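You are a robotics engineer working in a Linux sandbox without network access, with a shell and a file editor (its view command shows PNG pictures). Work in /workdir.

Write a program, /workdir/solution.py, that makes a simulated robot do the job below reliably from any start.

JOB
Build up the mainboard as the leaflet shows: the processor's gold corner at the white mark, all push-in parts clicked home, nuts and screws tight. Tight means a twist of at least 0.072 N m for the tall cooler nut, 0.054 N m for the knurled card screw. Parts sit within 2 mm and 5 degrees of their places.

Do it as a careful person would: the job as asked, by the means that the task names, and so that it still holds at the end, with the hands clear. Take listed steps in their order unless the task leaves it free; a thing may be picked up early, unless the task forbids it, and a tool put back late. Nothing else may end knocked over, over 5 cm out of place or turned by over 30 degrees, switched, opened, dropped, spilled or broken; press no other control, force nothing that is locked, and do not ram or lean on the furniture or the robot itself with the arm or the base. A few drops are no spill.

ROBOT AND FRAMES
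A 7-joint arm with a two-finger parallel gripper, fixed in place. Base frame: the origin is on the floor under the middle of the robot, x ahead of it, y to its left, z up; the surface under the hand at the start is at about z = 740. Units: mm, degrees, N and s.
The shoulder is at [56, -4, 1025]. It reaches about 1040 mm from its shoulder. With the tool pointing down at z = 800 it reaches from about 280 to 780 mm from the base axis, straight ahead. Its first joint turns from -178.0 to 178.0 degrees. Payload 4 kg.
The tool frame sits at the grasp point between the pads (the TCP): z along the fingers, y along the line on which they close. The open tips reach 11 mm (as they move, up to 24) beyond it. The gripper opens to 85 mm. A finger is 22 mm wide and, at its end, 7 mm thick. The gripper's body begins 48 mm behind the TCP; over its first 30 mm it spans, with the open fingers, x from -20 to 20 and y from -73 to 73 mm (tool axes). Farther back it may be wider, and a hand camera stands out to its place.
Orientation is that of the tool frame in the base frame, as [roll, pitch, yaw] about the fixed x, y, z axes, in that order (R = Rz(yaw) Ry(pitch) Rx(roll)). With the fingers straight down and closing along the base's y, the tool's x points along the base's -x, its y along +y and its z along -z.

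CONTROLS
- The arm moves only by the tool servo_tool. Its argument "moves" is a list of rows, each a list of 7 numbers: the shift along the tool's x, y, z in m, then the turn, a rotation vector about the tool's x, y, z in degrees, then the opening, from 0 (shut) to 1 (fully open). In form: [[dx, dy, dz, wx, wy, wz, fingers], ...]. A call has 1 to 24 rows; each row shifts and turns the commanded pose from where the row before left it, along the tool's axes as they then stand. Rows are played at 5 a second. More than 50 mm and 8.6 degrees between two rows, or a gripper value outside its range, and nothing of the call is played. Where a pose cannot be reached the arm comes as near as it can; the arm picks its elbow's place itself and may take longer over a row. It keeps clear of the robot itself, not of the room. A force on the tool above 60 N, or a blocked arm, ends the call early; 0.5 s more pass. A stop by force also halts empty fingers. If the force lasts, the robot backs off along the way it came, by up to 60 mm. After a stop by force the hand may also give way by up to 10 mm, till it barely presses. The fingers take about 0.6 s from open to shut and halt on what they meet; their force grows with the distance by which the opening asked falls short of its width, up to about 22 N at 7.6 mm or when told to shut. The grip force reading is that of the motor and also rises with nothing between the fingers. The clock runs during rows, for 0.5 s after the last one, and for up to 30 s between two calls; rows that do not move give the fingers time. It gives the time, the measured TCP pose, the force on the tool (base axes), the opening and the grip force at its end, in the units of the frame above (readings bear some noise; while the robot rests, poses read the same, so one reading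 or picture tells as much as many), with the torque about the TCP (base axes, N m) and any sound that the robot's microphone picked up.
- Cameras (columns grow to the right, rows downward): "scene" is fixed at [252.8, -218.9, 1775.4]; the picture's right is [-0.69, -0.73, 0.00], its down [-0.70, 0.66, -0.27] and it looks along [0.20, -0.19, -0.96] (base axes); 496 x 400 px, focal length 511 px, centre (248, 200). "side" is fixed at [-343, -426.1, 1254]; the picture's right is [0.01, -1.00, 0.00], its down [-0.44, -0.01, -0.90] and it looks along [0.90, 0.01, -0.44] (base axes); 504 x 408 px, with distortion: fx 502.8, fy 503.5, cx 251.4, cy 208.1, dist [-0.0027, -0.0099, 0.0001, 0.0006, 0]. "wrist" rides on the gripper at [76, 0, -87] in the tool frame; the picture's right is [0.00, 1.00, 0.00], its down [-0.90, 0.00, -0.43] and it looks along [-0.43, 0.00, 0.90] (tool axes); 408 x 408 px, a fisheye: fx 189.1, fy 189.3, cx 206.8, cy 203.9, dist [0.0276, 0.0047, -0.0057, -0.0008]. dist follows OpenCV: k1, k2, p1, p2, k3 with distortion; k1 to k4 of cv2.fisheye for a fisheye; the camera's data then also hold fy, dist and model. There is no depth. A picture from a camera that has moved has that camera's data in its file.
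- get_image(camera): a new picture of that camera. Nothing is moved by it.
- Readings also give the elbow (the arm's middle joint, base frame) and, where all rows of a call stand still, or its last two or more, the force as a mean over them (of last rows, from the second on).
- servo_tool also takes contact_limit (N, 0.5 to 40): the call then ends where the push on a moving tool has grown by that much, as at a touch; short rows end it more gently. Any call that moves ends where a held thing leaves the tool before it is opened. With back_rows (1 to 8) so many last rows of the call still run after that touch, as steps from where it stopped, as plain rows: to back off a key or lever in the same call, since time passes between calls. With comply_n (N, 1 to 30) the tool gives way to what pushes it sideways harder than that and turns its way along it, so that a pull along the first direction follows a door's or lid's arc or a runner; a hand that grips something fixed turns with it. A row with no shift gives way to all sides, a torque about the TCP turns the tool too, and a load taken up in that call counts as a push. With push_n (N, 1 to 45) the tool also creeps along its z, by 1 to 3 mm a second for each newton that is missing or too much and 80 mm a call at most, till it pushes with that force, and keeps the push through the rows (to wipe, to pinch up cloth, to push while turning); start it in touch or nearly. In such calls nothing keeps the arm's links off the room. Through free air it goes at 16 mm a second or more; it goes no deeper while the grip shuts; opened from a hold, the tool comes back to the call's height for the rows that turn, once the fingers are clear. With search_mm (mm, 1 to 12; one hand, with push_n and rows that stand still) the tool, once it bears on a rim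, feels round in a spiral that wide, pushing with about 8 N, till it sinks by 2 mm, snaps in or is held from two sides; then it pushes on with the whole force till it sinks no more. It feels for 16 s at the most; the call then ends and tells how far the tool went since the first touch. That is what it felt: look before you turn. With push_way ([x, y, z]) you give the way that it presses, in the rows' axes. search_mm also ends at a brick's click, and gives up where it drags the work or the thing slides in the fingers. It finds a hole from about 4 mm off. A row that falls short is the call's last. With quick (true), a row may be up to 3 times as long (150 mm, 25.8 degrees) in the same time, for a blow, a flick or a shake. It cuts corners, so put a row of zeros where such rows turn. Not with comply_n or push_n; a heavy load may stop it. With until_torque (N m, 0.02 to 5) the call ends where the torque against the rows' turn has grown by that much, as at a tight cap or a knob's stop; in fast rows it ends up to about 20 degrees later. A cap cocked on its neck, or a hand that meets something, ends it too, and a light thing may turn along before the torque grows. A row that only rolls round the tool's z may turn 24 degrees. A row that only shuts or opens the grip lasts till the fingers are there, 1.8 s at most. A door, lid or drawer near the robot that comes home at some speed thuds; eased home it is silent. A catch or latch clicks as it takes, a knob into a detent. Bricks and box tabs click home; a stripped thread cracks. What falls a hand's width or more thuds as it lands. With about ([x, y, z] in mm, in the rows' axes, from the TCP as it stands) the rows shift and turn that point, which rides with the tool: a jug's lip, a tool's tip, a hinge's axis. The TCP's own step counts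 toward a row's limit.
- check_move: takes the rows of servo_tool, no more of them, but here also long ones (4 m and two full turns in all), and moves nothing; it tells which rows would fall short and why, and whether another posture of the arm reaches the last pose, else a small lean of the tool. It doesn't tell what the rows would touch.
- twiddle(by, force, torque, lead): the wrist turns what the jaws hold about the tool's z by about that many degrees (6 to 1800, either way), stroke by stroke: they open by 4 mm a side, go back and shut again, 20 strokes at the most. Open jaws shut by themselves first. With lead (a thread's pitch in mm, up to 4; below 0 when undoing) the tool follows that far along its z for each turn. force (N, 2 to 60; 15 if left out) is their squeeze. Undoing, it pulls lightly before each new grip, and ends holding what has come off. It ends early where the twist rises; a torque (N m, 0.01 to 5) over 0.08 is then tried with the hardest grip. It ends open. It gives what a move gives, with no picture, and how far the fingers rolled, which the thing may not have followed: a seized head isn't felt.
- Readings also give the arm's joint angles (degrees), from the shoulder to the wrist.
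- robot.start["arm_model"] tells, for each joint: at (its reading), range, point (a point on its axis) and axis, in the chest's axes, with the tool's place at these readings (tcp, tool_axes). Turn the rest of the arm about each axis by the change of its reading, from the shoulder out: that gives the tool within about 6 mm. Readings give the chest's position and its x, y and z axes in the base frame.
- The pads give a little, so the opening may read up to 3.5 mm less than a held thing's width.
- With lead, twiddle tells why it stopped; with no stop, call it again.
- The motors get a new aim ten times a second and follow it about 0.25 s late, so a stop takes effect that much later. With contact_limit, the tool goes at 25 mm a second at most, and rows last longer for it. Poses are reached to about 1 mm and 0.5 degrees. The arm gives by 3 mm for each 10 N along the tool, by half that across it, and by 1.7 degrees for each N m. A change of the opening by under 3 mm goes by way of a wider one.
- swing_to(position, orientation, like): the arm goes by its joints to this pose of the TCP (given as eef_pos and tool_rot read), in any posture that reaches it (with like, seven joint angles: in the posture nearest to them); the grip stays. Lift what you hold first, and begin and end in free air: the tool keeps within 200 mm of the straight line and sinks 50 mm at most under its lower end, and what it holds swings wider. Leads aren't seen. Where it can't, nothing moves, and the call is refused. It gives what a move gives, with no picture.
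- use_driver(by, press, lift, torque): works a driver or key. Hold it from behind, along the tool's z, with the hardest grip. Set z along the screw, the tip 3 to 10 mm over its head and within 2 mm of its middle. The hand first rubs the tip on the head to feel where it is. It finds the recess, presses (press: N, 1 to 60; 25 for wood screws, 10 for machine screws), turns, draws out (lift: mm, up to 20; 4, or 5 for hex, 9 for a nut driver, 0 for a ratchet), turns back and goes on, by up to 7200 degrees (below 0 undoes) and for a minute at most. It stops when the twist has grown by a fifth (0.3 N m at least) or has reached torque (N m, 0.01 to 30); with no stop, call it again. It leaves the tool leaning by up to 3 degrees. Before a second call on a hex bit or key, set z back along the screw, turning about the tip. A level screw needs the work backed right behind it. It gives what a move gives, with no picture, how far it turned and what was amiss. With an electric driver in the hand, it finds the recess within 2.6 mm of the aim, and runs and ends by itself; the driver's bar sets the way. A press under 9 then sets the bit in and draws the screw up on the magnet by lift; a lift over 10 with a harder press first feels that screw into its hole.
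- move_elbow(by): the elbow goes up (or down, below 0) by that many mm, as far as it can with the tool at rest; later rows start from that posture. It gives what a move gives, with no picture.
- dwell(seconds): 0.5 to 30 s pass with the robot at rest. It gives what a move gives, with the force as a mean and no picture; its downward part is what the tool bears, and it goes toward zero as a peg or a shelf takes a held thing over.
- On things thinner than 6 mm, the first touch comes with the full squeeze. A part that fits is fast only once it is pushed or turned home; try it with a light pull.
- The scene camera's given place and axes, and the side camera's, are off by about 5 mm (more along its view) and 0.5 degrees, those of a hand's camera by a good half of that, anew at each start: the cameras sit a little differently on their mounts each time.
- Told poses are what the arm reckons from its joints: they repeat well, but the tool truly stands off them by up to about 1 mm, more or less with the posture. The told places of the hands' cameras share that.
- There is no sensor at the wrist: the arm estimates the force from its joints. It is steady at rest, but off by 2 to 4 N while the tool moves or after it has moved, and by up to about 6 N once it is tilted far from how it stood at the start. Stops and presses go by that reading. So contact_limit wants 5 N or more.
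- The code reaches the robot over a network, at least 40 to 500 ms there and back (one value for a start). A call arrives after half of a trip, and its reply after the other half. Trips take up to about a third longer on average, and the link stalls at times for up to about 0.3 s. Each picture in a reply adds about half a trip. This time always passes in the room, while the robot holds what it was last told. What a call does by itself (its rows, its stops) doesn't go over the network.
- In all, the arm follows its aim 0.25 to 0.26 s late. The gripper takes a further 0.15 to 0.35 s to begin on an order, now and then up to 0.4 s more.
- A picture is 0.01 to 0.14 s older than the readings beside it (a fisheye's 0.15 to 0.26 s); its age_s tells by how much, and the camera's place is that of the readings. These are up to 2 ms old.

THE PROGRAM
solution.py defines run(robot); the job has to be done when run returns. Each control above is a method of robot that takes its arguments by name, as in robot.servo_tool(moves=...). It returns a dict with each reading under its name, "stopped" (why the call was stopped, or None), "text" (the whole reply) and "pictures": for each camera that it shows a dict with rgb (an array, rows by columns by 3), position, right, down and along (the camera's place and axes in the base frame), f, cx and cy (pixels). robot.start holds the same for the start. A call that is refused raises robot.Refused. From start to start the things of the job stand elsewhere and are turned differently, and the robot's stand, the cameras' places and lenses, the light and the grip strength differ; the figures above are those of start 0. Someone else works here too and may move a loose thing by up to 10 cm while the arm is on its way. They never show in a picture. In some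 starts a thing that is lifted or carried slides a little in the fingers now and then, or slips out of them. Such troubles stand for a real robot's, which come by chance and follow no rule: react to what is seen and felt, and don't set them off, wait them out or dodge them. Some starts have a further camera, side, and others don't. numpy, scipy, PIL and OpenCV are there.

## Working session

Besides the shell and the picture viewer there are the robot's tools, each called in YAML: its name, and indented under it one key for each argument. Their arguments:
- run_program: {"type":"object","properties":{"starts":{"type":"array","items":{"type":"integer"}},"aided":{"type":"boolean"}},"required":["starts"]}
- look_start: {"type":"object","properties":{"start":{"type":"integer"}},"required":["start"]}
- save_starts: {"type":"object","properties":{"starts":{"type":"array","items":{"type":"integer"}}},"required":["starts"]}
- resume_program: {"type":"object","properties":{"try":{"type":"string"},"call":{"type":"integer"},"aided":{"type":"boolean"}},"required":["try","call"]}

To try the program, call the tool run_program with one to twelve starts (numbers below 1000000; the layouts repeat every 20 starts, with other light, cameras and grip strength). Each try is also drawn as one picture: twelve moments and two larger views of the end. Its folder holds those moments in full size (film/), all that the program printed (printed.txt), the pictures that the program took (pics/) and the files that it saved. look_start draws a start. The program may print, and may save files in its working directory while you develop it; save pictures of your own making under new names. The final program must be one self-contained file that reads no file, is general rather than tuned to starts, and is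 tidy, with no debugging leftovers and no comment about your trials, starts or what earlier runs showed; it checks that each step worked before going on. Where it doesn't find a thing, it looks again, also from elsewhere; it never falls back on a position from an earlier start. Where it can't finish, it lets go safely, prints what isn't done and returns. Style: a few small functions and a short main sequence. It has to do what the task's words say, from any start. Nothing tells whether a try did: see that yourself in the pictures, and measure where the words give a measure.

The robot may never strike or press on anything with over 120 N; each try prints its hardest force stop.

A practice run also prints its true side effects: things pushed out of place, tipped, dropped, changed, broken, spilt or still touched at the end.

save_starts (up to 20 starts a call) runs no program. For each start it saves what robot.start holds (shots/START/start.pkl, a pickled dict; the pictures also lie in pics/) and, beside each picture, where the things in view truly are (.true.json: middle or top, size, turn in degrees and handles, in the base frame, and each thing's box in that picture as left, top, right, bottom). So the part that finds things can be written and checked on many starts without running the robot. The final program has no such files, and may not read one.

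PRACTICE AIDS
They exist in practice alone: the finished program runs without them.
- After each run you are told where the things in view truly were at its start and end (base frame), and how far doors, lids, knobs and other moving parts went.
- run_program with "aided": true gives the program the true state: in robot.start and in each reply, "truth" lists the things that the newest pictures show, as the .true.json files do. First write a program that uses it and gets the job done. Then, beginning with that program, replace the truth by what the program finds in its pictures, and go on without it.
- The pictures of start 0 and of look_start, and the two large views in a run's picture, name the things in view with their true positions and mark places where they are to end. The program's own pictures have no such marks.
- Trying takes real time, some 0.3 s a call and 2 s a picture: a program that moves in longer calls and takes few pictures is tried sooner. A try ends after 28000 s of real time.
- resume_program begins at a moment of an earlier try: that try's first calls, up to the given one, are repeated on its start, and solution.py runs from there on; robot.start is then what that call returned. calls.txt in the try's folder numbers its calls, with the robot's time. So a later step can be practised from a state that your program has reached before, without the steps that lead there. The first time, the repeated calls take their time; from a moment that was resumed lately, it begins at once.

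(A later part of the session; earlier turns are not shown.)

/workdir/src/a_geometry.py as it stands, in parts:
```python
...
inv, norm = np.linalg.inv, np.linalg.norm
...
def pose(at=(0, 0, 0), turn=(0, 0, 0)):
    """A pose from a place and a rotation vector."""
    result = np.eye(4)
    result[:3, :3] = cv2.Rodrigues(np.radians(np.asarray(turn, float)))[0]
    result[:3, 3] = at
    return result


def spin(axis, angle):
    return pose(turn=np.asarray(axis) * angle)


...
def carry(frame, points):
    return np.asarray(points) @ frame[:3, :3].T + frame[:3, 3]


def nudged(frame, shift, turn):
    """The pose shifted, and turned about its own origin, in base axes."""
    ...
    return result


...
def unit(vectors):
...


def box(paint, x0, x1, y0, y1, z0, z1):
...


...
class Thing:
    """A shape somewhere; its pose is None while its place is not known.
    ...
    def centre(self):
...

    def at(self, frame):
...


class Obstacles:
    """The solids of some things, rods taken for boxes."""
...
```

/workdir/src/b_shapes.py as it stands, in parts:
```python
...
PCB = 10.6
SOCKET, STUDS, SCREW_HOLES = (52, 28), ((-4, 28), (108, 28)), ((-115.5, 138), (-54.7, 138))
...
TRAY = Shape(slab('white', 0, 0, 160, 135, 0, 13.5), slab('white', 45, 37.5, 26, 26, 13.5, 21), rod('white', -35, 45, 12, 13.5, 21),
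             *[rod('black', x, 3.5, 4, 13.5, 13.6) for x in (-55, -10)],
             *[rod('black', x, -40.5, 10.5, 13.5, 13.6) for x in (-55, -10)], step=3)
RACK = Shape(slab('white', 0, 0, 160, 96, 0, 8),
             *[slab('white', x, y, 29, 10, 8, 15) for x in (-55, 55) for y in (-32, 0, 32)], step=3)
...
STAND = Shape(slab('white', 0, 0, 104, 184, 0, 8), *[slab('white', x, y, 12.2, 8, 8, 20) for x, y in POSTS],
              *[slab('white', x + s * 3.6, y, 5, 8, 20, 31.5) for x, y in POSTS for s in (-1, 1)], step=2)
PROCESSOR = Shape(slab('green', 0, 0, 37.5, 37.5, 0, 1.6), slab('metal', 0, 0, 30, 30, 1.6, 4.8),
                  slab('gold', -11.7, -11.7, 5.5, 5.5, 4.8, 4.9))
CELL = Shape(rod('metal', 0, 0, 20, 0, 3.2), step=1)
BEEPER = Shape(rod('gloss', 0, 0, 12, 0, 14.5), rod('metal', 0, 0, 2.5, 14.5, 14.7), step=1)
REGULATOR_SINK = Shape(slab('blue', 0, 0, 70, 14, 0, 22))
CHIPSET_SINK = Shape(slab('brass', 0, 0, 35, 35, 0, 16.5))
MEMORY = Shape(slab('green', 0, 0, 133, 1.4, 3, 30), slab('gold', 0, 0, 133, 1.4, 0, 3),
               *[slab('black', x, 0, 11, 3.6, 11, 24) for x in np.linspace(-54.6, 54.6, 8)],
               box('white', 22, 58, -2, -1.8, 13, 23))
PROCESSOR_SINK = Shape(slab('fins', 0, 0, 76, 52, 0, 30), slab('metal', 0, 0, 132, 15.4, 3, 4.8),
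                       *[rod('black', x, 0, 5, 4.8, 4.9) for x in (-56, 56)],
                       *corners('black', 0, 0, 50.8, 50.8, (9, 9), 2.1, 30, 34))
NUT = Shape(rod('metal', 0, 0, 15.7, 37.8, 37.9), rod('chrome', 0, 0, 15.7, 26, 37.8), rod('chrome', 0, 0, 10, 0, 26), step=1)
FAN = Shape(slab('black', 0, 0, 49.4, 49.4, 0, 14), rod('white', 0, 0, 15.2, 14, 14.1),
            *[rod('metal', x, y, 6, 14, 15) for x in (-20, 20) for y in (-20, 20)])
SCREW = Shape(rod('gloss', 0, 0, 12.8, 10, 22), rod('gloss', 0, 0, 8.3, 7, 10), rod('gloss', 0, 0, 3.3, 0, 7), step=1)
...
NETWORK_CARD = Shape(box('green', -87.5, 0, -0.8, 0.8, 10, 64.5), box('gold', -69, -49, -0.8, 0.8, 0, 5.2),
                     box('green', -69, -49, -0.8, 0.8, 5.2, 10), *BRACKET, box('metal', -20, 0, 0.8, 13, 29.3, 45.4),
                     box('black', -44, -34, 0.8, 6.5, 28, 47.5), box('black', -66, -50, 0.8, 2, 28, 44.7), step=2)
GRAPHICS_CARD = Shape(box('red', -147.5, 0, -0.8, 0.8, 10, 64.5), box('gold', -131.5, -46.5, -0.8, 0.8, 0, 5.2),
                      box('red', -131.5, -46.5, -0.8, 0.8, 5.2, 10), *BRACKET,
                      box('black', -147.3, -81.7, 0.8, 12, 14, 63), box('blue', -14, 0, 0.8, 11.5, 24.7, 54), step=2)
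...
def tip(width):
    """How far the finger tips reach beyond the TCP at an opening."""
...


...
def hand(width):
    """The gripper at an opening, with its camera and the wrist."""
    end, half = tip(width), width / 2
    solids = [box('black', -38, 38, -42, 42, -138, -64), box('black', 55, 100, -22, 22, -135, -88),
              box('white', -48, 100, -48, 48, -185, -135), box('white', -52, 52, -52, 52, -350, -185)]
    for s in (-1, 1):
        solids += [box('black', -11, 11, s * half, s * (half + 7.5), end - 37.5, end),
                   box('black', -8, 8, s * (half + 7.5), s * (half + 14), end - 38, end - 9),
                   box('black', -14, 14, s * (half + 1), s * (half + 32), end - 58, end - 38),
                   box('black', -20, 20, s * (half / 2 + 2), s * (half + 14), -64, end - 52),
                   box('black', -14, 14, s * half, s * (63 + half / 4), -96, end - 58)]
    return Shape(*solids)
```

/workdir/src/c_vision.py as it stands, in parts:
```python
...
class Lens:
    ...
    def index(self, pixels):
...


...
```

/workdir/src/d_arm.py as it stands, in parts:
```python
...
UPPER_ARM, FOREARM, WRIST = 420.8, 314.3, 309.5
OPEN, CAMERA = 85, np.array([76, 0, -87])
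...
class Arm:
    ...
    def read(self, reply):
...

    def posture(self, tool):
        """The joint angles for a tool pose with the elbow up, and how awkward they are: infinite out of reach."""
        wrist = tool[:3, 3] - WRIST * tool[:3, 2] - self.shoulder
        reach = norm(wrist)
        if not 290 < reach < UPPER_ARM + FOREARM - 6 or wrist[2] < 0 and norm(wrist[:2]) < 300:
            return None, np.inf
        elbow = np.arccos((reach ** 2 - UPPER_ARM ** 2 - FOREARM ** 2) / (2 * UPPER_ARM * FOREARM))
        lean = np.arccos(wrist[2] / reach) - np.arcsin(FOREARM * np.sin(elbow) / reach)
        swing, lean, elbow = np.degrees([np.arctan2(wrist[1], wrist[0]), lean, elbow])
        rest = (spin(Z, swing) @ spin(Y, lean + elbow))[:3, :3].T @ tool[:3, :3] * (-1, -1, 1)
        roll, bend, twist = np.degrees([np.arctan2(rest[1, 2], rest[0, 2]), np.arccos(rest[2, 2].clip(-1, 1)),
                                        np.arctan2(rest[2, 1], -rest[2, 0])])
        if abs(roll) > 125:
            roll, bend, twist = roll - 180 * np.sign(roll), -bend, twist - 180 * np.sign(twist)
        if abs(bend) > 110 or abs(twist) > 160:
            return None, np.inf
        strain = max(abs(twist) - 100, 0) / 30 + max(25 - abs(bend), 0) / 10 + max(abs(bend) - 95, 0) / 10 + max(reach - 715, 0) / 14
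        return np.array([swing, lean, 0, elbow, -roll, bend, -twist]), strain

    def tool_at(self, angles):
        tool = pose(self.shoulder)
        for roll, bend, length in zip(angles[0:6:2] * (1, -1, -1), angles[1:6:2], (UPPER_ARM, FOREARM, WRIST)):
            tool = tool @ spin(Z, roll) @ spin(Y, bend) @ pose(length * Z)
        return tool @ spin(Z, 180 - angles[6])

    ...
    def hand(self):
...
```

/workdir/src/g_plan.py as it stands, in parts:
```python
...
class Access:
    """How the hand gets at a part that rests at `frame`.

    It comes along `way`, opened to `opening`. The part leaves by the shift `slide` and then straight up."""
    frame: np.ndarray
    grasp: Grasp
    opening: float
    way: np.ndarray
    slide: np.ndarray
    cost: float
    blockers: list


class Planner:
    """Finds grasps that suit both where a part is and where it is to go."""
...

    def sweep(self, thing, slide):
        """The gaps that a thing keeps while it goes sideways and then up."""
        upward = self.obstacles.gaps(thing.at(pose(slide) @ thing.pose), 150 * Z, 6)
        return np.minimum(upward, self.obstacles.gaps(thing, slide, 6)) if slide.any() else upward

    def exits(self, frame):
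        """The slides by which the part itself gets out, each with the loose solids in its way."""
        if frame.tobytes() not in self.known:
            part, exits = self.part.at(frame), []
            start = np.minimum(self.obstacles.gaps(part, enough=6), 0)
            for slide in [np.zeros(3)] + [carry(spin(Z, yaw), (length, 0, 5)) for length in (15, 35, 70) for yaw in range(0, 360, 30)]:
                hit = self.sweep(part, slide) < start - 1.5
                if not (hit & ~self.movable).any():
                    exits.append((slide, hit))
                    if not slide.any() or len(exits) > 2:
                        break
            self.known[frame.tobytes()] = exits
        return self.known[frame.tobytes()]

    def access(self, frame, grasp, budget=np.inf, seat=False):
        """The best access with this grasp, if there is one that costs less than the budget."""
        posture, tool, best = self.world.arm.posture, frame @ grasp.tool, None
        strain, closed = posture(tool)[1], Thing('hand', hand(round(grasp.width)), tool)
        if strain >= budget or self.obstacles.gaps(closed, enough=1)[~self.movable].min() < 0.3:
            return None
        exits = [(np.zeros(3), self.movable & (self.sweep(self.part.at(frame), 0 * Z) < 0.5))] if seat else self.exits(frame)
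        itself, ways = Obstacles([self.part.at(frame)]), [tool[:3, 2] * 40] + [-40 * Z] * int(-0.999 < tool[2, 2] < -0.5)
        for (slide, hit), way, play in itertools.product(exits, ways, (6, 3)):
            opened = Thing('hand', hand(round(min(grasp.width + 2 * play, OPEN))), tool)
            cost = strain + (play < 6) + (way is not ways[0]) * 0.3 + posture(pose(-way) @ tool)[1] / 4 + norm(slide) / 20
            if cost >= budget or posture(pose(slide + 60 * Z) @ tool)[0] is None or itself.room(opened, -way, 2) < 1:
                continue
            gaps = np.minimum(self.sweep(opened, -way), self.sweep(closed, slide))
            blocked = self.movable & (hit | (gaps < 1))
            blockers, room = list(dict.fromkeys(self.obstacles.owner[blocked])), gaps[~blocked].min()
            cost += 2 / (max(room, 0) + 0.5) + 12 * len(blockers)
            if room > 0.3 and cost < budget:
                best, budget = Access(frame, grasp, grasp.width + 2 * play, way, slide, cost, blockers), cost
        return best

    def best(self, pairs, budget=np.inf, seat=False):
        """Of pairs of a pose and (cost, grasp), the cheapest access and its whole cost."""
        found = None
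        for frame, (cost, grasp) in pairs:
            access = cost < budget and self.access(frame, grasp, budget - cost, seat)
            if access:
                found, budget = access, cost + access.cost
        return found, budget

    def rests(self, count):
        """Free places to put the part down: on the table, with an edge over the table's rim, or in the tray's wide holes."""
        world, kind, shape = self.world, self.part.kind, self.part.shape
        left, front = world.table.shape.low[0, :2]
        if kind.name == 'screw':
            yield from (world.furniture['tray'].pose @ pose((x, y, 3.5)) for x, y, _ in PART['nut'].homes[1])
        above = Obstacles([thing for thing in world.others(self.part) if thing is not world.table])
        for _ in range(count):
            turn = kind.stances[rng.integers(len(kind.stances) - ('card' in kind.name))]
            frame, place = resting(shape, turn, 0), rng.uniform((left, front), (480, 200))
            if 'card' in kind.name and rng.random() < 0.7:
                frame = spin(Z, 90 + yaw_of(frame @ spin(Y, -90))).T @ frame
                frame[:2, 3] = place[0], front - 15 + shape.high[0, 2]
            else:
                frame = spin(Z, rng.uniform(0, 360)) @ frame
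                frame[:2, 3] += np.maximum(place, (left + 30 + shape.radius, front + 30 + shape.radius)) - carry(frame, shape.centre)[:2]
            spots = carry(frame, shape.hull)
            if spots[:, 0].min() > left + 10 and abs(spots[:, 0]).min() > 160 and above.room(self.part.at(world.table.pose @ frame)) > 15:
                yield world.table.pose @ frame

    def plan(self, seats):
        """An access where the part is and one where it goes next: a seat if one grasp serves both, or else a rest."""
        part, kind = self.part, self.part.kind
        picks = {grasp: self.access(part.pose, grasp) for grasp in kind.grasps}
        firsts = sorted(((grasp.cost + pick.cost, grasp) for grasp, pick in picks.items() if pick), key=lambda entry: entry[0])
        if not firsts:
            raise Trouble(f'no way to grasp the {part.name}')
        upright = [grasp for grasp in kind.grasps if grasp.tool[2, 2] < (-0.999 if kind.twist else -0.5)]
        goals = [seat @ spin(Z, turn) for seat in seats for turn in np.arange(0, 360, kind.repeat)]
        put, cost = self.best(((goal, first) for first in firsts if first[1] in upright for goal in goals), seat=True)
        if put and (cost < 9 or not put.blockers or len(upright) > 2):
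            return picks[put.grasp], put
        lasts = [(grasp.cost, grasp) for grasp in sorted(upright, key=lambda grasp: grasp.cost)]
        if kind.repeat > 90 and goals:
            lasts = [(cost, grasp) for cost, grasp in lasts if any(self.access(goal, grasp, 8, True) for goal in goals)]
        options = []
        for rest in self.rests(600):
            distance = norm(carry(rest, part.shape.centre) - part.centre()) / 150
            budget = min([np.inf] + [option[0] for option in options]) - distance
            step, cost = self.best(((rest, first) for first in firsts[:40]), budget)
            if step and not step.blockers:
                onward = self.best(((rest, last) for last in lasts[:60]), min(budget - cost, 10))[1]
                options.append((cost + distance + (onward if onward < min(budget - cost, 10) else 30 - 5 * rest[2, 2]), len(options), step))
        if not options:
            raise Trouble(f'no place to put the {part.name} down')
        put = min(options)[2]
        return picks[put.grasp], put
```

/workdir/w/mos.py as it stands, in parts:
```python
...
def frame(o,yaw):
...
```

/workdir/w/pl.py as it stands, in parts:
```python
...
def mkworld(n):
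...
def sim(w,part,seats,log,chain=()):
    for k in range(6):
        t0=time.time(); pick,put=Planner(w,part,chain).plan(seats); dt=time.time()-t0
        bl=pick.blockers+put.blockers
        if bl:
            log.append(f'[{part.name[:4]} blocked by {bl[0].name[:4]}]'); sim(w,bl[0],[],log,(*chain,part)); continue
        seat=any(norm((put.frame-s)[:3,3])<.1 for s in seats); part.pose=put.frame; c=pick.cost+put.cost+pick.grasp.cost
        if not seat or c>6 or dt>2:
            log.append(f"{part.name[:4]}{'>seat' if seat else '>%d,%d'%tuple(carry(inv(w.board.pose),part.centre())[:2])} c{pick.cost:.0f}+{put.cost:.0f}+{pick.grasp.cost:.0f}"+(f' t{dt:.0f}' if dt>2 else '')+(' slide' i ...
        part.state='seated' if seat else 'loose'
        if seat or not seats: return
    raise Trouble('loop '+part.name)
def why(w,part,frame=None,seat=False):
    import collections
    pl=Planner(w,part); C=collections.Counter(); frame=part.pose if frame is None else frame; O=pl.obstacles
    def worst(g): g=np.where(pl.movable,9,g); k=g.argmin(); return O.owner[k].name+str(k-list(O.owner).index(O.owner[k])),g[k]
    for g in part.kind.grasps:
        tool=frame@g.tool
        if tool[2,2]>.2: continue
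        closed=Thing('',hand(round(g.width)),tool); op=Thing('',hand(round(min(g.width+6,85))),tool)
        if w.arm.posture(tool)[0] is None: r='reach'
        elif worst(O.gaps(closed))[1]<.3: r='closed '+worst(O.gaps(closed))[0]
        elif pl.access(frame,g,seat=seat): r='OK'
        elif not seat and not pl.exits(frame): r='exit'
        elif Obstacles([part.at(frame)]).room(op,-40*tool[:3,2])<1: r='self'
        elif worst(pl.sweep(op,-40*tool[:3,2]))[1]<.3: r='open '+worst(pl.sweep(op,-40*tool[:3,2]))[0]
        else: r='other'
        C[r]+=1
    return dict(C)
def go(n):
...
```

View /workdir/w/t.png

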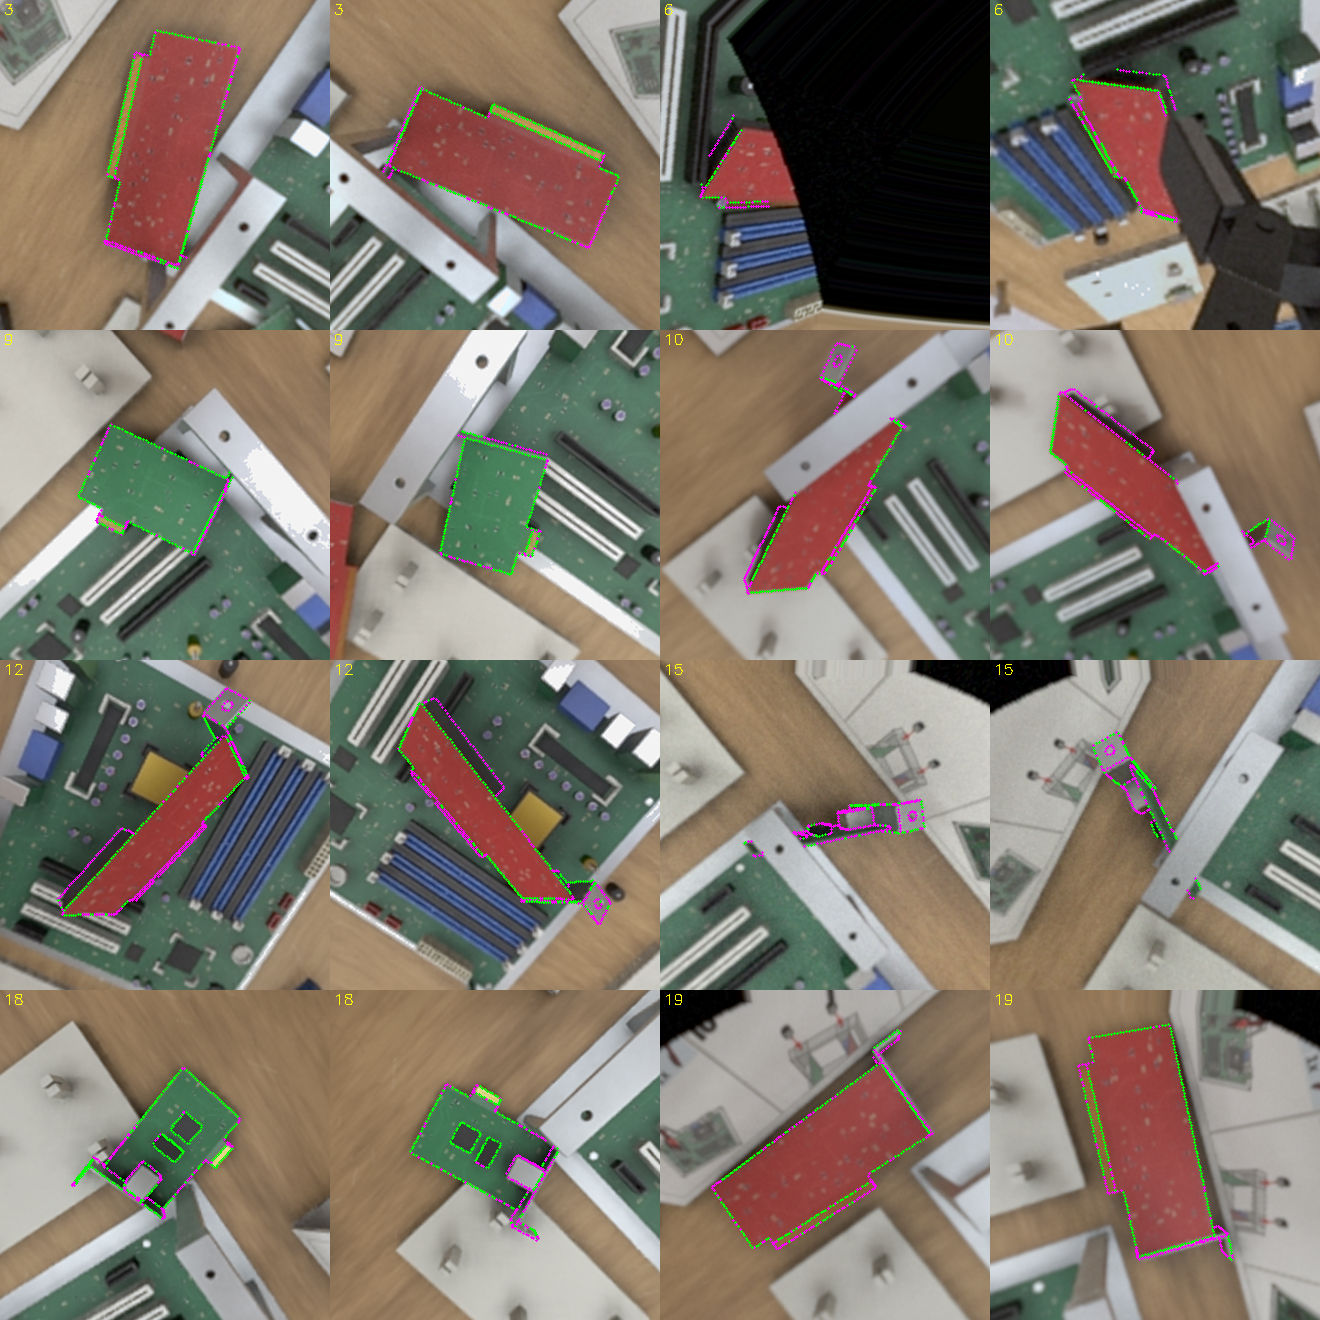

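```bash
cd /workdir; cat > src/b_with_kinds.py <<'E'
# ---------------------------------------------------------------- how the things are held, and where they go

@dataclass(eq=False)
class Grasp:
    """The tool's pose in the part's frame, the width between the pads, and how much less it is liked than the best."""
    tool: np.ndarray
    width: float
    cost: float


def pinches(top, width, bites, yaws=(0,), tilts=(0, 12, 24, 36, 48), side=(0, 0, 0), cost=0, centring=1):
    """Grasps whose pads reach `bites` deep past the point `top`, from above or from a side."""
    grasps = []
    for yaw, tilt, camera, bite in itertools.product(yaws, {*tilts, *np.negative(tilts)}, (0, 180), bites):
        angle = np.radians(tilt)
        tips = pose((centring * 11 * np.cos(angle) * np.clip(tilt / 45, -1, 1), 0, bite - 11 * abs(np.sin(angle))), tilt * Y)
        tool = pose(top, side) @ spin(Z, yaw) @ spin(Y, 180) @ tips @ pose(-tip(width) * Z, camera * Z)
        grasps.append(Grasp(tool, width, cost + abs(tilt) / 20 + bites.index(bite) * 0.7))
    return grasps


def along(xs, height, width, bites, y=0, cost=0, **options):
    """Grasps from above at several places along x; the first place is the best."""
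    return [grasp for x in xs for grasp in pinches((x, y, height), width, bites, cost=cost + abs(x - xs[0]) / 10, **options)]


def across(xs, y0, y1, z0, z1, bites, cost=0):
    """Grasps of a lying card by two edges or by something on it, from either face."""
    return [grasp for x in xs for y, side in ((y1, ON_FACE), (y0, ON_BACK)) for grasp in
            pinches((x, y, (z0 + z1) / 2), z1 - z0, bites, (0,), (0, 20, 40, 55, 70), side, cost + abs(x - xs[0]) / 15)]


def lying(z, width):
    """Grasps of a lying rod that move it as it lies."""
    return pinches((0, width / 2, z), width, (width - 1.5, width - 3.5), (90,), (0, 15, 30), ON_FACE, 1)


@dataclass
class Kind:
    """What is known about one kind of thing.

    seats: its places on the board, as x, y, z, yaw. repeat: the turn after which it looks the same. depth: how far it
    goes into its seat. stances: how it may lie, the usual way first. homes: its places on the tray or rack.
    drop: how far over its seat it is let go. twist: the torque that makes it tight."""
    name: str
    shape: Shape
    grasps: list = ()
    seats: list = ()
    repeat: float = 360
    depth: float = 0
    stances: tuple = ((0, 0, 0),)
    homes: tuple = ('', ())
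    drop: float = 0
    twist: float = 0


ROUND, QUARTERS = tuple(np.arange(0, 180, 22.5)), (0, 90)
UPRIGHT, ON_BACK, ON_FACE, ON_HEAD, ON_END = (0, 0, 0), (90, 0, 0), (-90, 0, 0), (180, 0, 0), (0, -90, 0)
BRACKET_GRASPS = across((6,), -3, 15, 9.5, 73.5, (14, 8), 4) + pinches((10, 6, 73.5), 18, (6,), cost=8)
FURNITURE = [Kind('tray', TRAY), Kind('stand', STAND), Kind('rack', RACK, repeat=180)]
PARTS = [
    Kind('processor', PROCESSOR,
         pinches((0, 0, 4.8), 30, (2.8,), QUARTERS, (0,)) + pinches((0, 0, 1.6), 37.5, (1.3,), QUARTERS, (0,), cost=3),
         [(*SOCKET, 15.2, 0)], 360, 3, homes=('tray', [(45, 37.5, 21)]), drop=1.4),
    Kind('beeper', BEEPER,
         pinches((0, 0, 14.5), 12, (7, 5), ROUND) + pinches((0, 0, 14.5), 12, (14,), (90,), (45,), centring=-0.28) + lying(7, 12),
         [(-48, -104, PCB, 0)], 22.5, 7, (UPRIGHT, ON_BACK)),
    Kind('coin cell', CELL, pinches((0, 0, 3.2), 20, (3.8, 2.7), ROUND, (0,)),
         [(-98, -104, 15.2, 0)], 22.5, 3, homes=('tray', [(-35, 45, 21)])),
    Kind('regulator sink', REGULATOR_SINK, along((0, -18, 18), 22, 14, (13, 9)), [(52, 80, 12.6, 0)], 180, 3.5),
    Kind('chipset sink', CHIPSET_SINK, pinches((0, 0, 16.5), 35, (11, 7), QUARTERS, (0, 12, 24, 36, 48, 60)),
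         [(-76, -62, 12.6, 0)], 180, 4.5),
    Kind('memory card', MEMORY, along((0, -31, 31), 30, 3.6, (14, 11)) + across((0,), -0.7, 0.7, 0, 30, (2.2,), 3),
         [(45, y, 12.5, 0) for y in (-42, -62, -82)], 360, 12.5, (ON_BACK, ON_FACE, UPRIGHT),
         ('rack', [(0, y, 8) for y in (-32, 0, 32)])),
    Kind('processor sink', PROCESSOR_SINK, pinches((0, 0, 30), 52, (18, 12)), [(*SOCKET, 20, 0)], 180, 11),
    Kind('nut', NUT,
         pinches((0, 0, 37.9), 15.7, (8.5, 6), ROUND) + pinches((0, 0, 37.9), 15.7, (18,), (90,), (45,), centring=-0.1) + lying(31, 15.7),
         [(x, y, 24.8, 0) for x, y in STUDS], 22.5, 9, (UPRIGHT, ON_BACK), ('tray', [(x, -40.5, 4) for x in (-55, -10)]), twist=0.072),
    Kind('fan', FAN, pinches((0, 0, 14), 49.4, (9, 6), QUARTERS), [(*SOCKET, 50, 0)], 90, 4),
    Kind('network card', NETWORK_CARD,
         along((-59, -40, -76, -25), 64.5, 1.6, (12, 8), tilts=(0, 15, 30, 45, 60)) + BRACKET_GRASPS
         + pinches((-87.5, 0, 45), 1.6, (12,), side=ON_END, cost=4)
         + across((-34, -14), -0.8, 0.8, 10, 64.5, (6, 2.8)) + across((-59,), -0.8, 0.8, 0, 64.5, (6, 3), 1)
         + across((-82,), -0.8, 0.8, 10, 64.5, (6, 3), 4) + across((-13,), 0.8, 13, 29.3, 45.4, (10,), 1),
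         [(-108.6, 126.5, 11.5, 90)], 360, 10, ((90, -2.3, 0), (-88.6, -16, 0), UPRIGHT)),
    Kind('graphics card', GRAPHICS_CARD,
         along((-68, -45, -25), 64.5, 1.6, (12, 8), tilts=(0, 15, 30, 45, 60)) + BRACKET_GRASPS
         + along((-95, -115, -135), 63, 12.8, (14, 8), 5.6, 0.5, tilts=(0, 15, 30, 45, 60))
         + across((-33, -15), -0.8, 0.8, 10, 64.5, (6, 3), 2) + across((-75, -57, -100, -120), -0.8, 0.8, 0, 64.5, (6, 3))
         + across((-143,), -0.8, 0.8, 10, 64.5, (6, 3), 5) + across((-95, -115, -135), 0.8, 12, 14, 63, (9,)),
         [(-47.8, 126.5, 11.5, 90)], 360, 10, ((90, -1.3, 0), (-90, -1.8, 0), UPRIGHT)),
    Kind('screw', SCREW,
         pinches((0, 0, 22), 12.8, (10, 7), ROUND) + pinches((0, 0, 22), 12.8, (17.5,), (90,), (45,), centring=-0.24) + lying(16, 12.8)
         + pinches((0, 0, 10), 12.8, (11,), ROUND, (45,), ON_HEAD, centring=0.3) + pinches((0, 0, 10), 12.8, (9,), ROUND, (0,), ON_HEAD),
         [(x, y, 78, 0) for x, y in SCREW_HOLES], 22.5, 7, (UPRIGHT, ON_BACK, ON_HEAD),
         ('tray', [(x, 3.5, 6.5) for x in (-55, -10)]), twist=0.054)]
PART = {kind.name: kind for kind in PARTS}


E
python3 - <<'E'
def sub(f,a,b):
    s=open(f).read(); assert s.count(a)==1,(f,a,s.count(a)); open(f,'w').write(s.replace(a,b))
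sub('src/b_shapes.py',"solids = [box('black', -38, 38, -42, 42, -138, -64), box","solids = [box('black', -38, 38, -42, 42, -138, -78), box('black', -20, 20, -42, 42, -78, -64),\n              box")
sub('src/g_plan.py',".min() < 0.3:\n            return None",".min() < -0.3:\n            return None")
sub('src/g_plan.py',"if room > 0.3 and cost","if room > -0.3 and cost")
sub('src/g_plan.py',"for length in (15, 35, 70) for yaw in range(0, 360, 30)]","for length in (15, 35, 70) for yaw in range(0, 360, 15)]")
E
cd w; export OMP_NUM_THREADS=1 OPENBLAS_NUM_THREADS=1; sed -i 's/\[1\]<\.3/[1]<-.3/g' pl.py; cat > g1.py <<'E'
from pl import *
for n in range(20):
    w=mkworld(n)
    for p in w.parts:
        r=why(w,p)
        if r.get('OK',0)<3 : print(n,p.name,carry(inv(w.board.pose),p.centre()).round(),(p.pose[2,:3]).round(2),{k:v for k,v in r.items() if v>5 or k[:2]!='cl'}, 'minreach %.0f'%min(norm((p.pose@g.tool@pose(-WRIST*Z))[:3,3]-w.arm.shoulder) for g in p.kind.grasps if (p.pose@g.tool)[2,2]<-.5))
E
python3 g1.py
```

```text
0 graphics card [-214.  132.   45.] [ 0.01 -0.01  1.  ] {'reach': 594, 'closed table0': 137, 'closed board49': 8, 'closed stand12': 8, 'closed board57': 6, 'closed board59': 6, 'other': 10, 'self': 2, 'open board3': 2, 'open board5': 2, 'closed stand11': 11, 'closed board35': 8, 'closed board61': 16, 'closed board14': 12, 'closed board67': 16, 'closed board65': 10, 'closed board11': 8, 'closed board56': 6, 'closed board50': 12, 'closed board12': 6, 'closed board68': 6} minreach 726
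2 memory card [273. 162.  23.] [ 0. -0.  1.] {'other': 24, 'reach': 104} minreach 727
3 graphics card [-63. 174.  12.] [ 0.04 -0.98  0.2 ] {'closed board1': 54, 'reach': 194, 'closed board2': 26, 'closed table0': 127, 'closed board5': 110, 'exit': 19, 'closed stand0': 9, 'closed board3': 19, 'closed board4': 8} minreach 619
6 graphics card [41.  5. 32.] [ 0.04 -0.79  0.61] {'reach': 316, 'closed board51': 86, 'closed board58': 10, 'closed tray0': 11, 'closed board52': 8, 'closed board0': 30, 'open board51': 25, 'closed board60': 6, 'self': 2, 'closed board55': 8, 'closed board59': 6, 'closed stand0': 12, 'closed board57': 11, 'closed board81': 24, 'open board0': 2} minreach 366
9 memory card [275. 172.  23.] [-0. -0.  1.] {'reach': 130} minreach 740
9 network card [-106.   93.   17.] [ 0.14 -0.99 -0.08] {'reach': 198, 'closed board5': 76, 'closed stand0': 14, 'closed board3': 31, 'closed table0': 16, 'closed stand8': 6, 'exit': 24} minreach 521
10 graphics card [-124.  112.   30.] [ 0.13 -0.78  0.62] {'reach': 347, 'closed board5': 89, 'closed board8': 6, 'exit': 15, 'closed stand0': 38, 'closed board13': 28, 'closed table0': 30, 'closed board15': 12, 'closed board2': 14, 'closed stand12': 8, 'closed board4': 9, 'closed stand11': 10} minreach 368
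12 graphics card [28. 11. 38.] [-0.01 -0.63  0.77] {'reach': 278, 'closed board0': 38, 'closed tray0': 8, 'closed board53': 9, 'closed board62': 6, 'closed board52': 32, 'closed board55': 47, 'closed board54': 30, 'other': 4, 'self': 4, 'closed board51': 22, 'closed board56': 6, 'closed board57': 16, 'closed board25': 6, 'closed board59': 8, 'closed stand0': 12, 'closed board80': 6, 'closed board14': 16} minreach 281
15 network card [-104.  164.   34.] [-0.26  0.    0.97] {'reach': 264, 'closed board5': 52, 'exit': 15, 'closed table0': 46, 'closed board0': 39, 'closed stand0': 30, 'closed board1': 10, 'closed board2': 21} minreach 476
17 chipset sink [-126.  172.    8.] [ 0. -0.  1.] {'reach': 76, 'closed board5': 10, 'open board5': 2} minreach 470
19 graphics card [-177.  194.    7.] [ 0.04 -1.   -0.  ] {'reach': 432, 'closed board4': 6, 'closed table0': 19, 'closed board5': 58, 'closed leaflet0': 50, 'closed board3': 9, 'open leaflet0': 2} minreach 687
```

```bash
cd /workdir; python3 - <<'E'
def sub(f,a,b):
    s=open(f).read(); assert s.count(a)==1,(f,a,s.count(a)); open(f,'w').write(s.replace(a,b))
f='src/b_with_kinds.py'
s=open(f).read()
old=s[s.index('def pinches'):s.index('def lying')]
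sub(f,old,'''def pinches(top, width, bites, yaws=(0,), tilts=(0, 12, 24, 36, 48), side=(0, 0, 0), cost=0, shifts=(0,), centring=1):
    """Grasps whose pads reach `bites` deep past the point `top` or beside it, from above or from a side."""
    grasps = []
    for yaw, tilt, camera, bite, shift in itertools.product(yaws, {*tilts, *np.negative(tilts)}, (0, 180), bites, shifts):
        angle = np.radians(tilt)
        tips = pose((centring * 11 * np.cos(angle) * np.clip(tilt / 45, -1, 1), 0, bite - 11 * abs(np.sin(angle))), tilt * Y)
        tool = pose(top, side) @ spin(Z, yaw) @ pose(shift * X, 180 * Y) @ tips @ pose(-tip(width) * Z, camera * Z)
        grasps.append(Grasp(tool, width, cost + abs(tilt) / 20 + bites.index(bite) * 0.7 + abs(shift) / 12))
    return grasps


def across(x, y0, y1, z0, z1, bites, cost=0, shifts=(0,), rolls=(0,)):
    """Grasps of a lying card by two edges or by something on it, from either face and also aslant."""
    grasps = []
    for (y, side), roll in itertools.product(((y1, -90), (y0, 90)), {*rolls, *np.negative(rolls)}):
        span, rise = (z1 - z0) * np.cos(np.radians(roll)), (z1 - z0) * abs(np.sin(np.radians(roll)))
        top = carry(pose((x, y, (z0 + z1) / 2), (side + roll) * X), -rise / 2 * Z)
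        grasps += pinches(top, span, bites, (0,), (0, 20, 40, 60), (side + roll) * X, cost + abs(roll) / 3, shifts)
    return grasps


''')
sub(f,"BRACKET_GRASPS = across((6,), -3","SLANTS, STEEP = (0, 12, 24), (0, 15, 30, 45, 60)\nBRACKET_GRASPS = across(6, -3")
sub(f,"along((0, -18, 18), 22, 14, (13, 9))","pinches((0, 0, 22), 14, (13, 9), shifts=(0, -18, 18))")
sub(f,"(11, 7), QUARTERS, (0, 12, 24, 36, 48, 60))","(11, 7), QUARTERS, (0, 12, 24, 36, 48, 60), shifts=(0, -12, 12))")
sub(f,"along((0, -31, 31), 30, 3.6, (14, 11)) + across((0,), -0.7","pinches((0, 0, 30), 3.6, (14, 11), shifts=(0, -31, 31)) + across(0, -0.7")
s=open(f).read()
old=s[s.index("         along((-59"):s.index("         [(-108.6")]
sub(f,old,'''         pinches((-55, 0, 64.5), 1.6, (12, 8), tilts=STEEP, shifts=(0, -20, 15, 30)) + BRACKET_GRASPS
         + pinches((-87.5, 0, 45), 1.6, (12,), side=ON_END, cost=4) + across(-34, -0.8, 0.8, 10, 64.5, (6, 2.8), 0, (0, 20, -48), SLANTS)
         + across(-59, -0.8, 0.8, 0, 64.5, (6, 3), 1, rolls=SLANTS) + across(-13, 0.8, 13, 29.3, 45.4, (10,), 1),
''')
old=s[s.index("         along((-68"):s.index("         [(-47.8")]
sub(f,old,'''         pinches((-68, 0, 64.5), 1.6, (12, 8), tilts=STEEP, shifts=(0, 23, 43)) + BRACKET_GRASPS
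         + pinches((-95, 5.6, 63), 12.8, (14, 8), tilts=STEEP, cost=0.5, shifts=(0, -20, -40))
         + across(-75, -0.8, 0.8, 0, 64.5, (6, 3), 0, (0, 18, -22, -45), SLANTS)
         + across(-33, -0.8, 0.8, 10, 64.5, (6, 3), 3, (0, 18, -110), SLANTS) + across(-95, 0.8, 12, 14, 63, (9,), 0, (0, -20, -40)),
''')
f='src/g_plan.py'
s=open(f).read()
old=s[s.index('    def sweep'):s.index('    def best')]
sub(f,old,'''    def sweep(self, thing, legs):
        """The gaps that a thing keeps while it goes along the legs and then straight up."""
        gaps = []
        for leg in (*legs, 150 * Z):
            gaps.append(self.obstacles.gaps(thing, leg, 6))
            thing = thing.at(pose(leg) @ thing.pose)
        return np.min(gaps, axis=0)

    def exits(self, frame):
        """The ways by which the part itself gets out, each with the loose solids that it meets."""
        if frame.tobytes() not in self.known:
            part, exits = self.part.at(frame), []
            start = np.minimum(self.obstacles.gaps(part, enough=6), 0)
            for legs in EXITS:
                hit = self.sweep(part, legs) < start - 1.5
                if not (hit & ~self.movable).any():
                    exits.append((legs, hit))
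                    if not legs or len(exits) > 7:
                        break
            self.known[frame.tobytes()] = exits
        return self.known[frame.tobytes()]

    def access(self, frame, grasp, budget=np.inf, seat=False):
        """The best access with this grasp, if there is one that costs less than the budget."""
        arm, best = self.world.arm, None
        tool, strain = arm.eased(frame @ grasp.tool, 0 if seat else 7)
        closed = Thing('hand', hand(round(grasp.width)), tool)
        if strain >= budget or self.obstacles.gaps(closed, enough=1)[~self.movable].min() < -0.3:
            return None
        exits = [((), self.movable & (self.sweep(self.part.at(frame), ()) < 0.5))] if seat else self.exits(frame)
        itself, ways = Obstacles([self.part.at(frame)]), [tool[:3, 2] * 35] + [-35 * Z] * int(-0.999 < tool[2, 2] < -0.5)
        for (legs, hit), way, play in itertools.product(exits, ways, (6, 3)):
            opened = Thing('hand', hand(round(min(grasp.width + 2 * play, OPEN))), tool)
            ends = [arm.posture(pose(shift) @ tool)[1] for shift in (-way, sum(legs, 20 * Z))]
            cost = strain + sum(ends) / 6 + (play < 6) + (way is not ways[0]) * 0.3 + norm(legs) / 20
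            if cost >= budget or itself.room(opened, -way, 2) < 1:
                continue
            gaps = np.minimum(self.sweep(opened, [-way]), self.sweep(closed, legs))
            blocked = self.movable & (hit | (gaps < 1))
            blockers, room = list(dict.fromkeys(self.obstacles.owner[blocked])), gaps[~blocked].min()
            cost += 2 / (max(room, 0) + 0.5) + 12 * len(blockers)
            if room > -0.3 and cost < budget:
                best, budget = Access(frame, grasp, tool, grasp.width + 2 * play, way, legs, cost, blockers), cost
        return best

''')
sub(f,'''@dataclass
class Access:''','''EXITS = [()] + [(rise * Z, carry(spin(Z, yaw), length * X))
                for length in (15, 35, 70) for rise in (4, 12, 25) for yaw in range(0, 360, 15)]


@dataclass
class Access:''')
sub(f,"The part leaves by the shift `slide` and then straight up.","The part leaves along `legs` and then straight up.")
sub(f,"    grasp: Grasp\n","    grasp: Grasp\n    tool: np.ndarray\n")
sub(f,"    slide: np.ndarray\n","    legs: tuple\n")
sub(f,'''        picks = {grasp: self.access(part.pose, grasp) for grasp in kind.grasps}
        firsts = sorted(((grasp.cost + pick.cost, grasp) for grasp, pick in picks.items() if pick), key=lambda entry: entry[0])
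''','''        picks, budget = {}, np.inf
        for grasp in sorted(kind.grasps, key=lambda grasp: grasp.cost):
            pick = grasp.cost < budget and self.access(part.pose, grasp, budget - grasp.cost)
            if pick:
                picks[grasp], budget = pick, min(budget, grasp.cost + pick.cost + 5)
        firsts = sorted(((grasp.cost + pick.cost, grasp) for grasp, pick in picks.items()), key=lambda entry: entry[0])
''')
sub(f,"(x, y, 3.5)","(x, y, 10)")
sub(f,"goals = [seat @ spin(Z, turn) for","goals = [seat @ pose(kind.drop * Z, turn * Z) for")
f='src/d_arm.py'
sub(f,"FOREARM - 6 or","FOREARM - 4 or")
sub(f,'''    def tool_at(self''','''    def eased(self, tool, limit):
        """The pose, leant outward by up to `limit` degrees where the arm is at full stretch, and how awkward it is."""
        if norm(tool[:3, 3] - WRIST * tool[:3, 2] - self.shoulder) < 718:
            return tool, self.posture(tool)[1]
        axis = unit(np.cross(tool[:3, 3] - self.shoulder, Z))
        leant = [nudged(tool, 0, axis * angle) for angle in range(limit + 1)]
        costs = [self.posture(option)[1] + angle for angle, option in enumerate(leant)]
        return leant[np.argmin(costs)], min(costs)

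    def tool_at(self''')
E
cd w; export OMP_NUM_THREADS=1 OPENBLAS_NUM_THREADS=1; python3 - <<'E'
s=open('pl.py').read()
s=s.replace("pl.sweep(op,-40*tool[:3,2])","pl.sweep(op,[-40*tool[:3,2]])").replace("tool=frame@g.tool","tool=w.arm.eased(frame@g.tool,7)[0]").replace("pick.slide.any()","pick.legs").replace("[:3,3])<.1 for","[:3,3])<2 for")
open('pl.py','w').write(s)
E
sed -i 's/for n in range(20)/for n in (0,2,3,6,9,10,12,15,17,18,19)/' g1.py; time python3 g1.py
```

```text
0 memory card [239. 102.  23.] [-0. -0.  1.] {'exit': 77, 'reach': 44, 'closed tray0': 7} minreach 656
0 memory card [238. 134.  23.] [-0. -0.  1.] {'exit': 65, 'reach': 56, 'closed tray0': 6} minreach 688
0 memory card [236. 166.  23.] [-0. -0.  1.] {'exit': 56, 'reach': 68} minreach 720
2 memory card [243. 106.  23.] [ 0. -0.  1.] {'exit': 108, 'reach': 14, 'closed tray0': 6} minreach 663
2 memory card [258. 134.  23.] [ 0. -0.  1.] {'exit': 106, 'reach': 14, 'closed tray0': 6} minreach 695
2 memory card [273. 162.  23.] [ 0. -0.  1.] {'exit': 83, 'reach': 38} minreach 727
3 memory card [259.  87.  23.] [-0. -0.  1.] {'exit': 72, 'reach': 48, 'closed tray0': 7} minreach 561
3 memory card [258. 119.  23.] [-0. -0.  1.] {'exit': 64, 'reach': 58, 'closed tray0': 6} minreach 592
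3 memory card [258. 151.  23.] [-0. -0.  1.] {'exit': 64, 'reach': 62} minreach 623
3 graphics card [-63. 174.  12.] [ 0.04 -0.98  0.2 ] {'closed board1': 54, 'reach': 444, 'closed table0': 202, 'closed board2': 37, 'closed board5': 346, 'closed board3': 40, 'other': 36, 'closed stand0': 22, 'closed board4': 72, 'closed stand5': 8, 'self': 12} minreach 528
3 screw [209. -57.  18.] [-0.  0.  1.] {'exit': 242, 'reach': 52, 'closed table0': 6} minreach 302
3 screw [254. -55.  17.] [0. 0. 1.] {'exit': 244, 'reach': 52, 'closed table0': 6} minreach 330
6 memory card [283.  74.  23.] [-0. -0.  1.] {'exit': 68, 'reach': 56, 'closed tray0': 6} minreach 622
6 memory card [281. 106.  23.] [-0. -0.  1.] {'exit': 62, 'reach': 62, 'closed tray0': 6} minreach 654
6 memory card [279. 137.  23.] [-0. -0.  1.] {'reach': 74, 'exit': 50, 'closed tray0': 6} minreach 686
9 memory card [253. 112.  23.] [-0. -0.  1.] {'exit': 88, 'reach': 34, 'closed tray0': 8} minreach 676
9 memory card [264. 142.  23.] [-0. -0.  1.] {'exit': 76, 'reach': 48, 'closed tray0': 6} minreach 708
9 memory card [275. 172.  23.] [-0. -0.  1.] {'exit': 54, 'reach': 68} minreach 740
9 screw [229. -67.  17.] [0. 0. 1.] {'exit': 242, 'reach': 53} minreach 306
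9 screw [274. -63.  17.] [-0.  0.  1.] {'exit': 235, 'reach': 67} minreach 338
10 memory card [258. 129.  23.] [-0.  0.  1.] {'exit': 108, 'closed tray0': 8, 'reach': 14} minreach 630
10 memory card [252.  98.  23.] [-0.  0.  1.] {'exit': 104, 'reach': 18, 'closed tray0': 6} minreach 598
10 memory card [246.  66.  23.] [-0.  0.  1.] {'exit': 104, 'reach': 18} minreach 566
10 graphics card [-124.  112.   30.] [ 0.13 -0.78  0.62] {'reach': 429, 'closed board5': 249, 'closed stand0': 133, 'closed board8': 8, 'exit': 23, 'closed board13': 46, 'closed board3': 24, 'closed board2': 43, 'closed table0': 97, 'closed board15': 59, 'closed board0': 98, 'closed stand12': 6, 'closed board4': 9, 'closed stand10': 17, 'closed board16': 34, 'closed board14': 22, 'closed board1': 6, 'closed stand11': 6} minreach 329
12 memory card [266. 119.  23.] [0. 0. 1.] {'exit': 60, 'reach': 62, 'closed tray0': 7} minreach 586
12 memory card [273.  88.  23.] [0. 0. 1.] {'exit': 68, 'reach': 58, 'closed tray0': 6} minreach 556
12 memory card [279.  57.  23.] [0. 0. 1.] {'exit': 75, 'reach': 50, 'closed tray0': 8} minreach 526
12 screw [281. -63.  17.] [-0.  0.  1.] {'exit': 238, 'reach': 62} minreach 348
15 memory card [235.  37.  23.] [-0.  0.  1.] {'exit': 68, 'reach': 56, 'closed tray0': 7} minreach 605
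15 memory card [235.  69.  23.] [-0.  0.  1.] {'exit': 64, 'reach': 62} minreach 636
15 memory card [234. 101.  23.] [-0.  0.  1.] {'exit': 52, 'reach': 70} minreach 668
15 network card [-104.  164.   34.] [-0.26  0.    0.97] {'reach': 587, 'closed board5': 74, 'exit': 25, 'closed table0': 74, 'closed board0': 128, 'closed stand0': 61, 'closed stand9': 8, 'closed board1': 30, 'closed board2': 17, 'closed board16': 12, 'closed board14': 8, 'closed board15': 8, 'closed board56': 6, 'closed board11': 6} minreach 476
15 screw [278. -96.  17.] [-0.  0.  1.] {'exit': 222, 'reach': 66, 'closed tray0': 8, 'closed table0': 8} minreach 388
17 memory card [266.  98.  23.] [-0. -0.  1.] {'exit': 65, 'reach': 56} minreach 645
17 memory card [264. 130.  23.] [-0. -0.  1.] {'exit': 52, 'reach': 70} minreach 676
17 memory card [262. 162.  23.] [-0. -0.  1.] {'reach': 82, 'exit': 44} minreach 708
17 screw [248. -67.  17.] [0. 0. 1.] {'exit': 238, 'reach': 62} minreach 337
18 memory card [297.  40.  23.] [-0. -0.  1.] {'exit': 92, 'reach': 32} minreach 554
18 memory card [301.  72.  23.] [-0. -0.  1.] {'exit': 88, 'reach': 36, 'closed tray0': 7} minreach 586
18 memory card [306. 103.  23.] [-0. -0.  1.] {'exit': 80, 'reach': 44, 'closed tray0': 7} minreach 618
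18 screw [245. -70.  17.] [0. 0. 1.] {'exit': 242, 'reach': 54, 'closed tray0': 6} minreach 282
19 memory card [237. 116.  23.] [0. 0. 1.] {'exit': 105, 'reach': 14} minreach 642
19 memory card [240. 148.  23.] [0. 0. 1.] {'exit': 100, 'reach': 22, 'closed tray0': 7} minreach 674
19 memory card [242. 180.  23.] [0. 0. 1.] {'exit': 88, 'reach': 34, 'closed tray0': 6} minreach 706
19 graphics card [-177.  194.    7.] [ 0.04 -1.   -0.  ] {'reach': 806, 'closed board5': 199, 'closed board4': 8, 'closed leaflet0': 85, 'open leaflet0': 8, 'OK': 2, 'closed board3': 36, 'closed table0': 136, 'open board5': 4} minreach 582
19 screw [288. -83.  18.] [0. 0. 1.] {'exit': 239, 'reach': 62} minreach 255
real	1m47.498s
user	1m40.615s
sys	0m5.951s
```

```bash
cd /workdir; python3 - <<'E'
def sub(f,a,b):
    s=open(f).read(); assert s.count(a)==1,(f,a,s.count(a)); open(f,'w').write(s.replace(a,b))
sub('src/g_plan.py',"hit = self.sweep(part, legs) < start - 1.5","hit = (self.sweep(part, legs) < start - 1.5) & (start > -2.5)")
E
cat > w/ed.py <<'E'
def sub(f,a,b):
    f='/workdir/src/'+f if '/' not in f else f
    s=open(f).read(); assert s.count(a)==1,(f,a,s.count(a)); open(f,'w').write(s.replace(a,b))
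def cut(f,a,b,new):
    f='/workdir/src/'+f if '/' not in f else f
    s=open(f).read(); i=s.index(a); j=s.index(b,i) if b else len(s); open(f,'w').write(s[:i]+new+s[j:])
E
cd w; export OMP_NUM_THREADS=1 OPENBLAS_NUM_THREADS=1; cat > g1.py <<'E'
from pl import *
for n,name in ((3,'graphics card'),(10,'graphics card'),(15,'network card')):
    w=mkworld(n); p=[p for p in w.parts if p.name==name][0]; pl=Planner(w,p); O=pl.obstacles; L=inv(w.board.pose)@p.pose
    print(n,L[:3].round(2).tolist())
    nm=lambda k:O.owner[k].name+str(k-list(O.owner).index(O.owner[k]))
    st=O.gaps(p,enough=6); print(' start',[(nm(k),st[k].round(1)) for k in np.flatnonzero(st<3)])
    print(' exits',[(l[0][2],(w.board.pose[:3,:3].T@l[1]).round()[:2]) for l,h in pl.exits(p.pose) if l])
    up=pl.sweep(p,()); print(' up',[(nm(k),up[k].round(1)) for k in np.flatnonzero(up<np.minimum(st,0)-1)])
E
python3 g1.py
```

```text
3 [[-0.95, 0.02, 0.32, -135.07], [-0.31, -0.2, -0.93, 189.31], [0.04, -0.98, 0.2, 12.91]]
 start [('board0', np.float64(1.3)), ('table0', np.float64(-2.2))]
 exits [(np.float64(12.0), array([ 9., 34.])), (np.float64(25.0), array([ 9., 34.]))]
 up [('board5', np.float64(-17.7)), ('board6', np.float64(-4.5))]
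10 [[0.9, -0.17, -0.41, -50.09], [0.43, 0.61, 0.67, 110.69], [0.13, -0.78, 0.62, 20.89]]
 start [('board0', np.float64(-0.9)), ('board1', np.float64(1.4)), ('board3', np.float64(-0.0)), ('board13', np.float64(0.0)), ('table0', np.float64(0.8)), ('stand0', np.float64(-6.7)), ('stand9', np.float64(2.0)), ('stand10', np.float64(0.7))]
 exits []
 up [('board5', np.float64(-31.7))]
15 [[0.49, -0.86, 0.14, -86.95], [0.83, 0.51, 0.22, 181.12], [-0.26, 0.0, 0.97, -10.41]]
 start [('board0', np.float64(1.6)), ('board2', np.float64(-0.6)), ('table0', np.float64(-1.5))]
 exits []
 up [('board5', np.float64(-23.5)), ('board6', np.float64(-1.9))]
```

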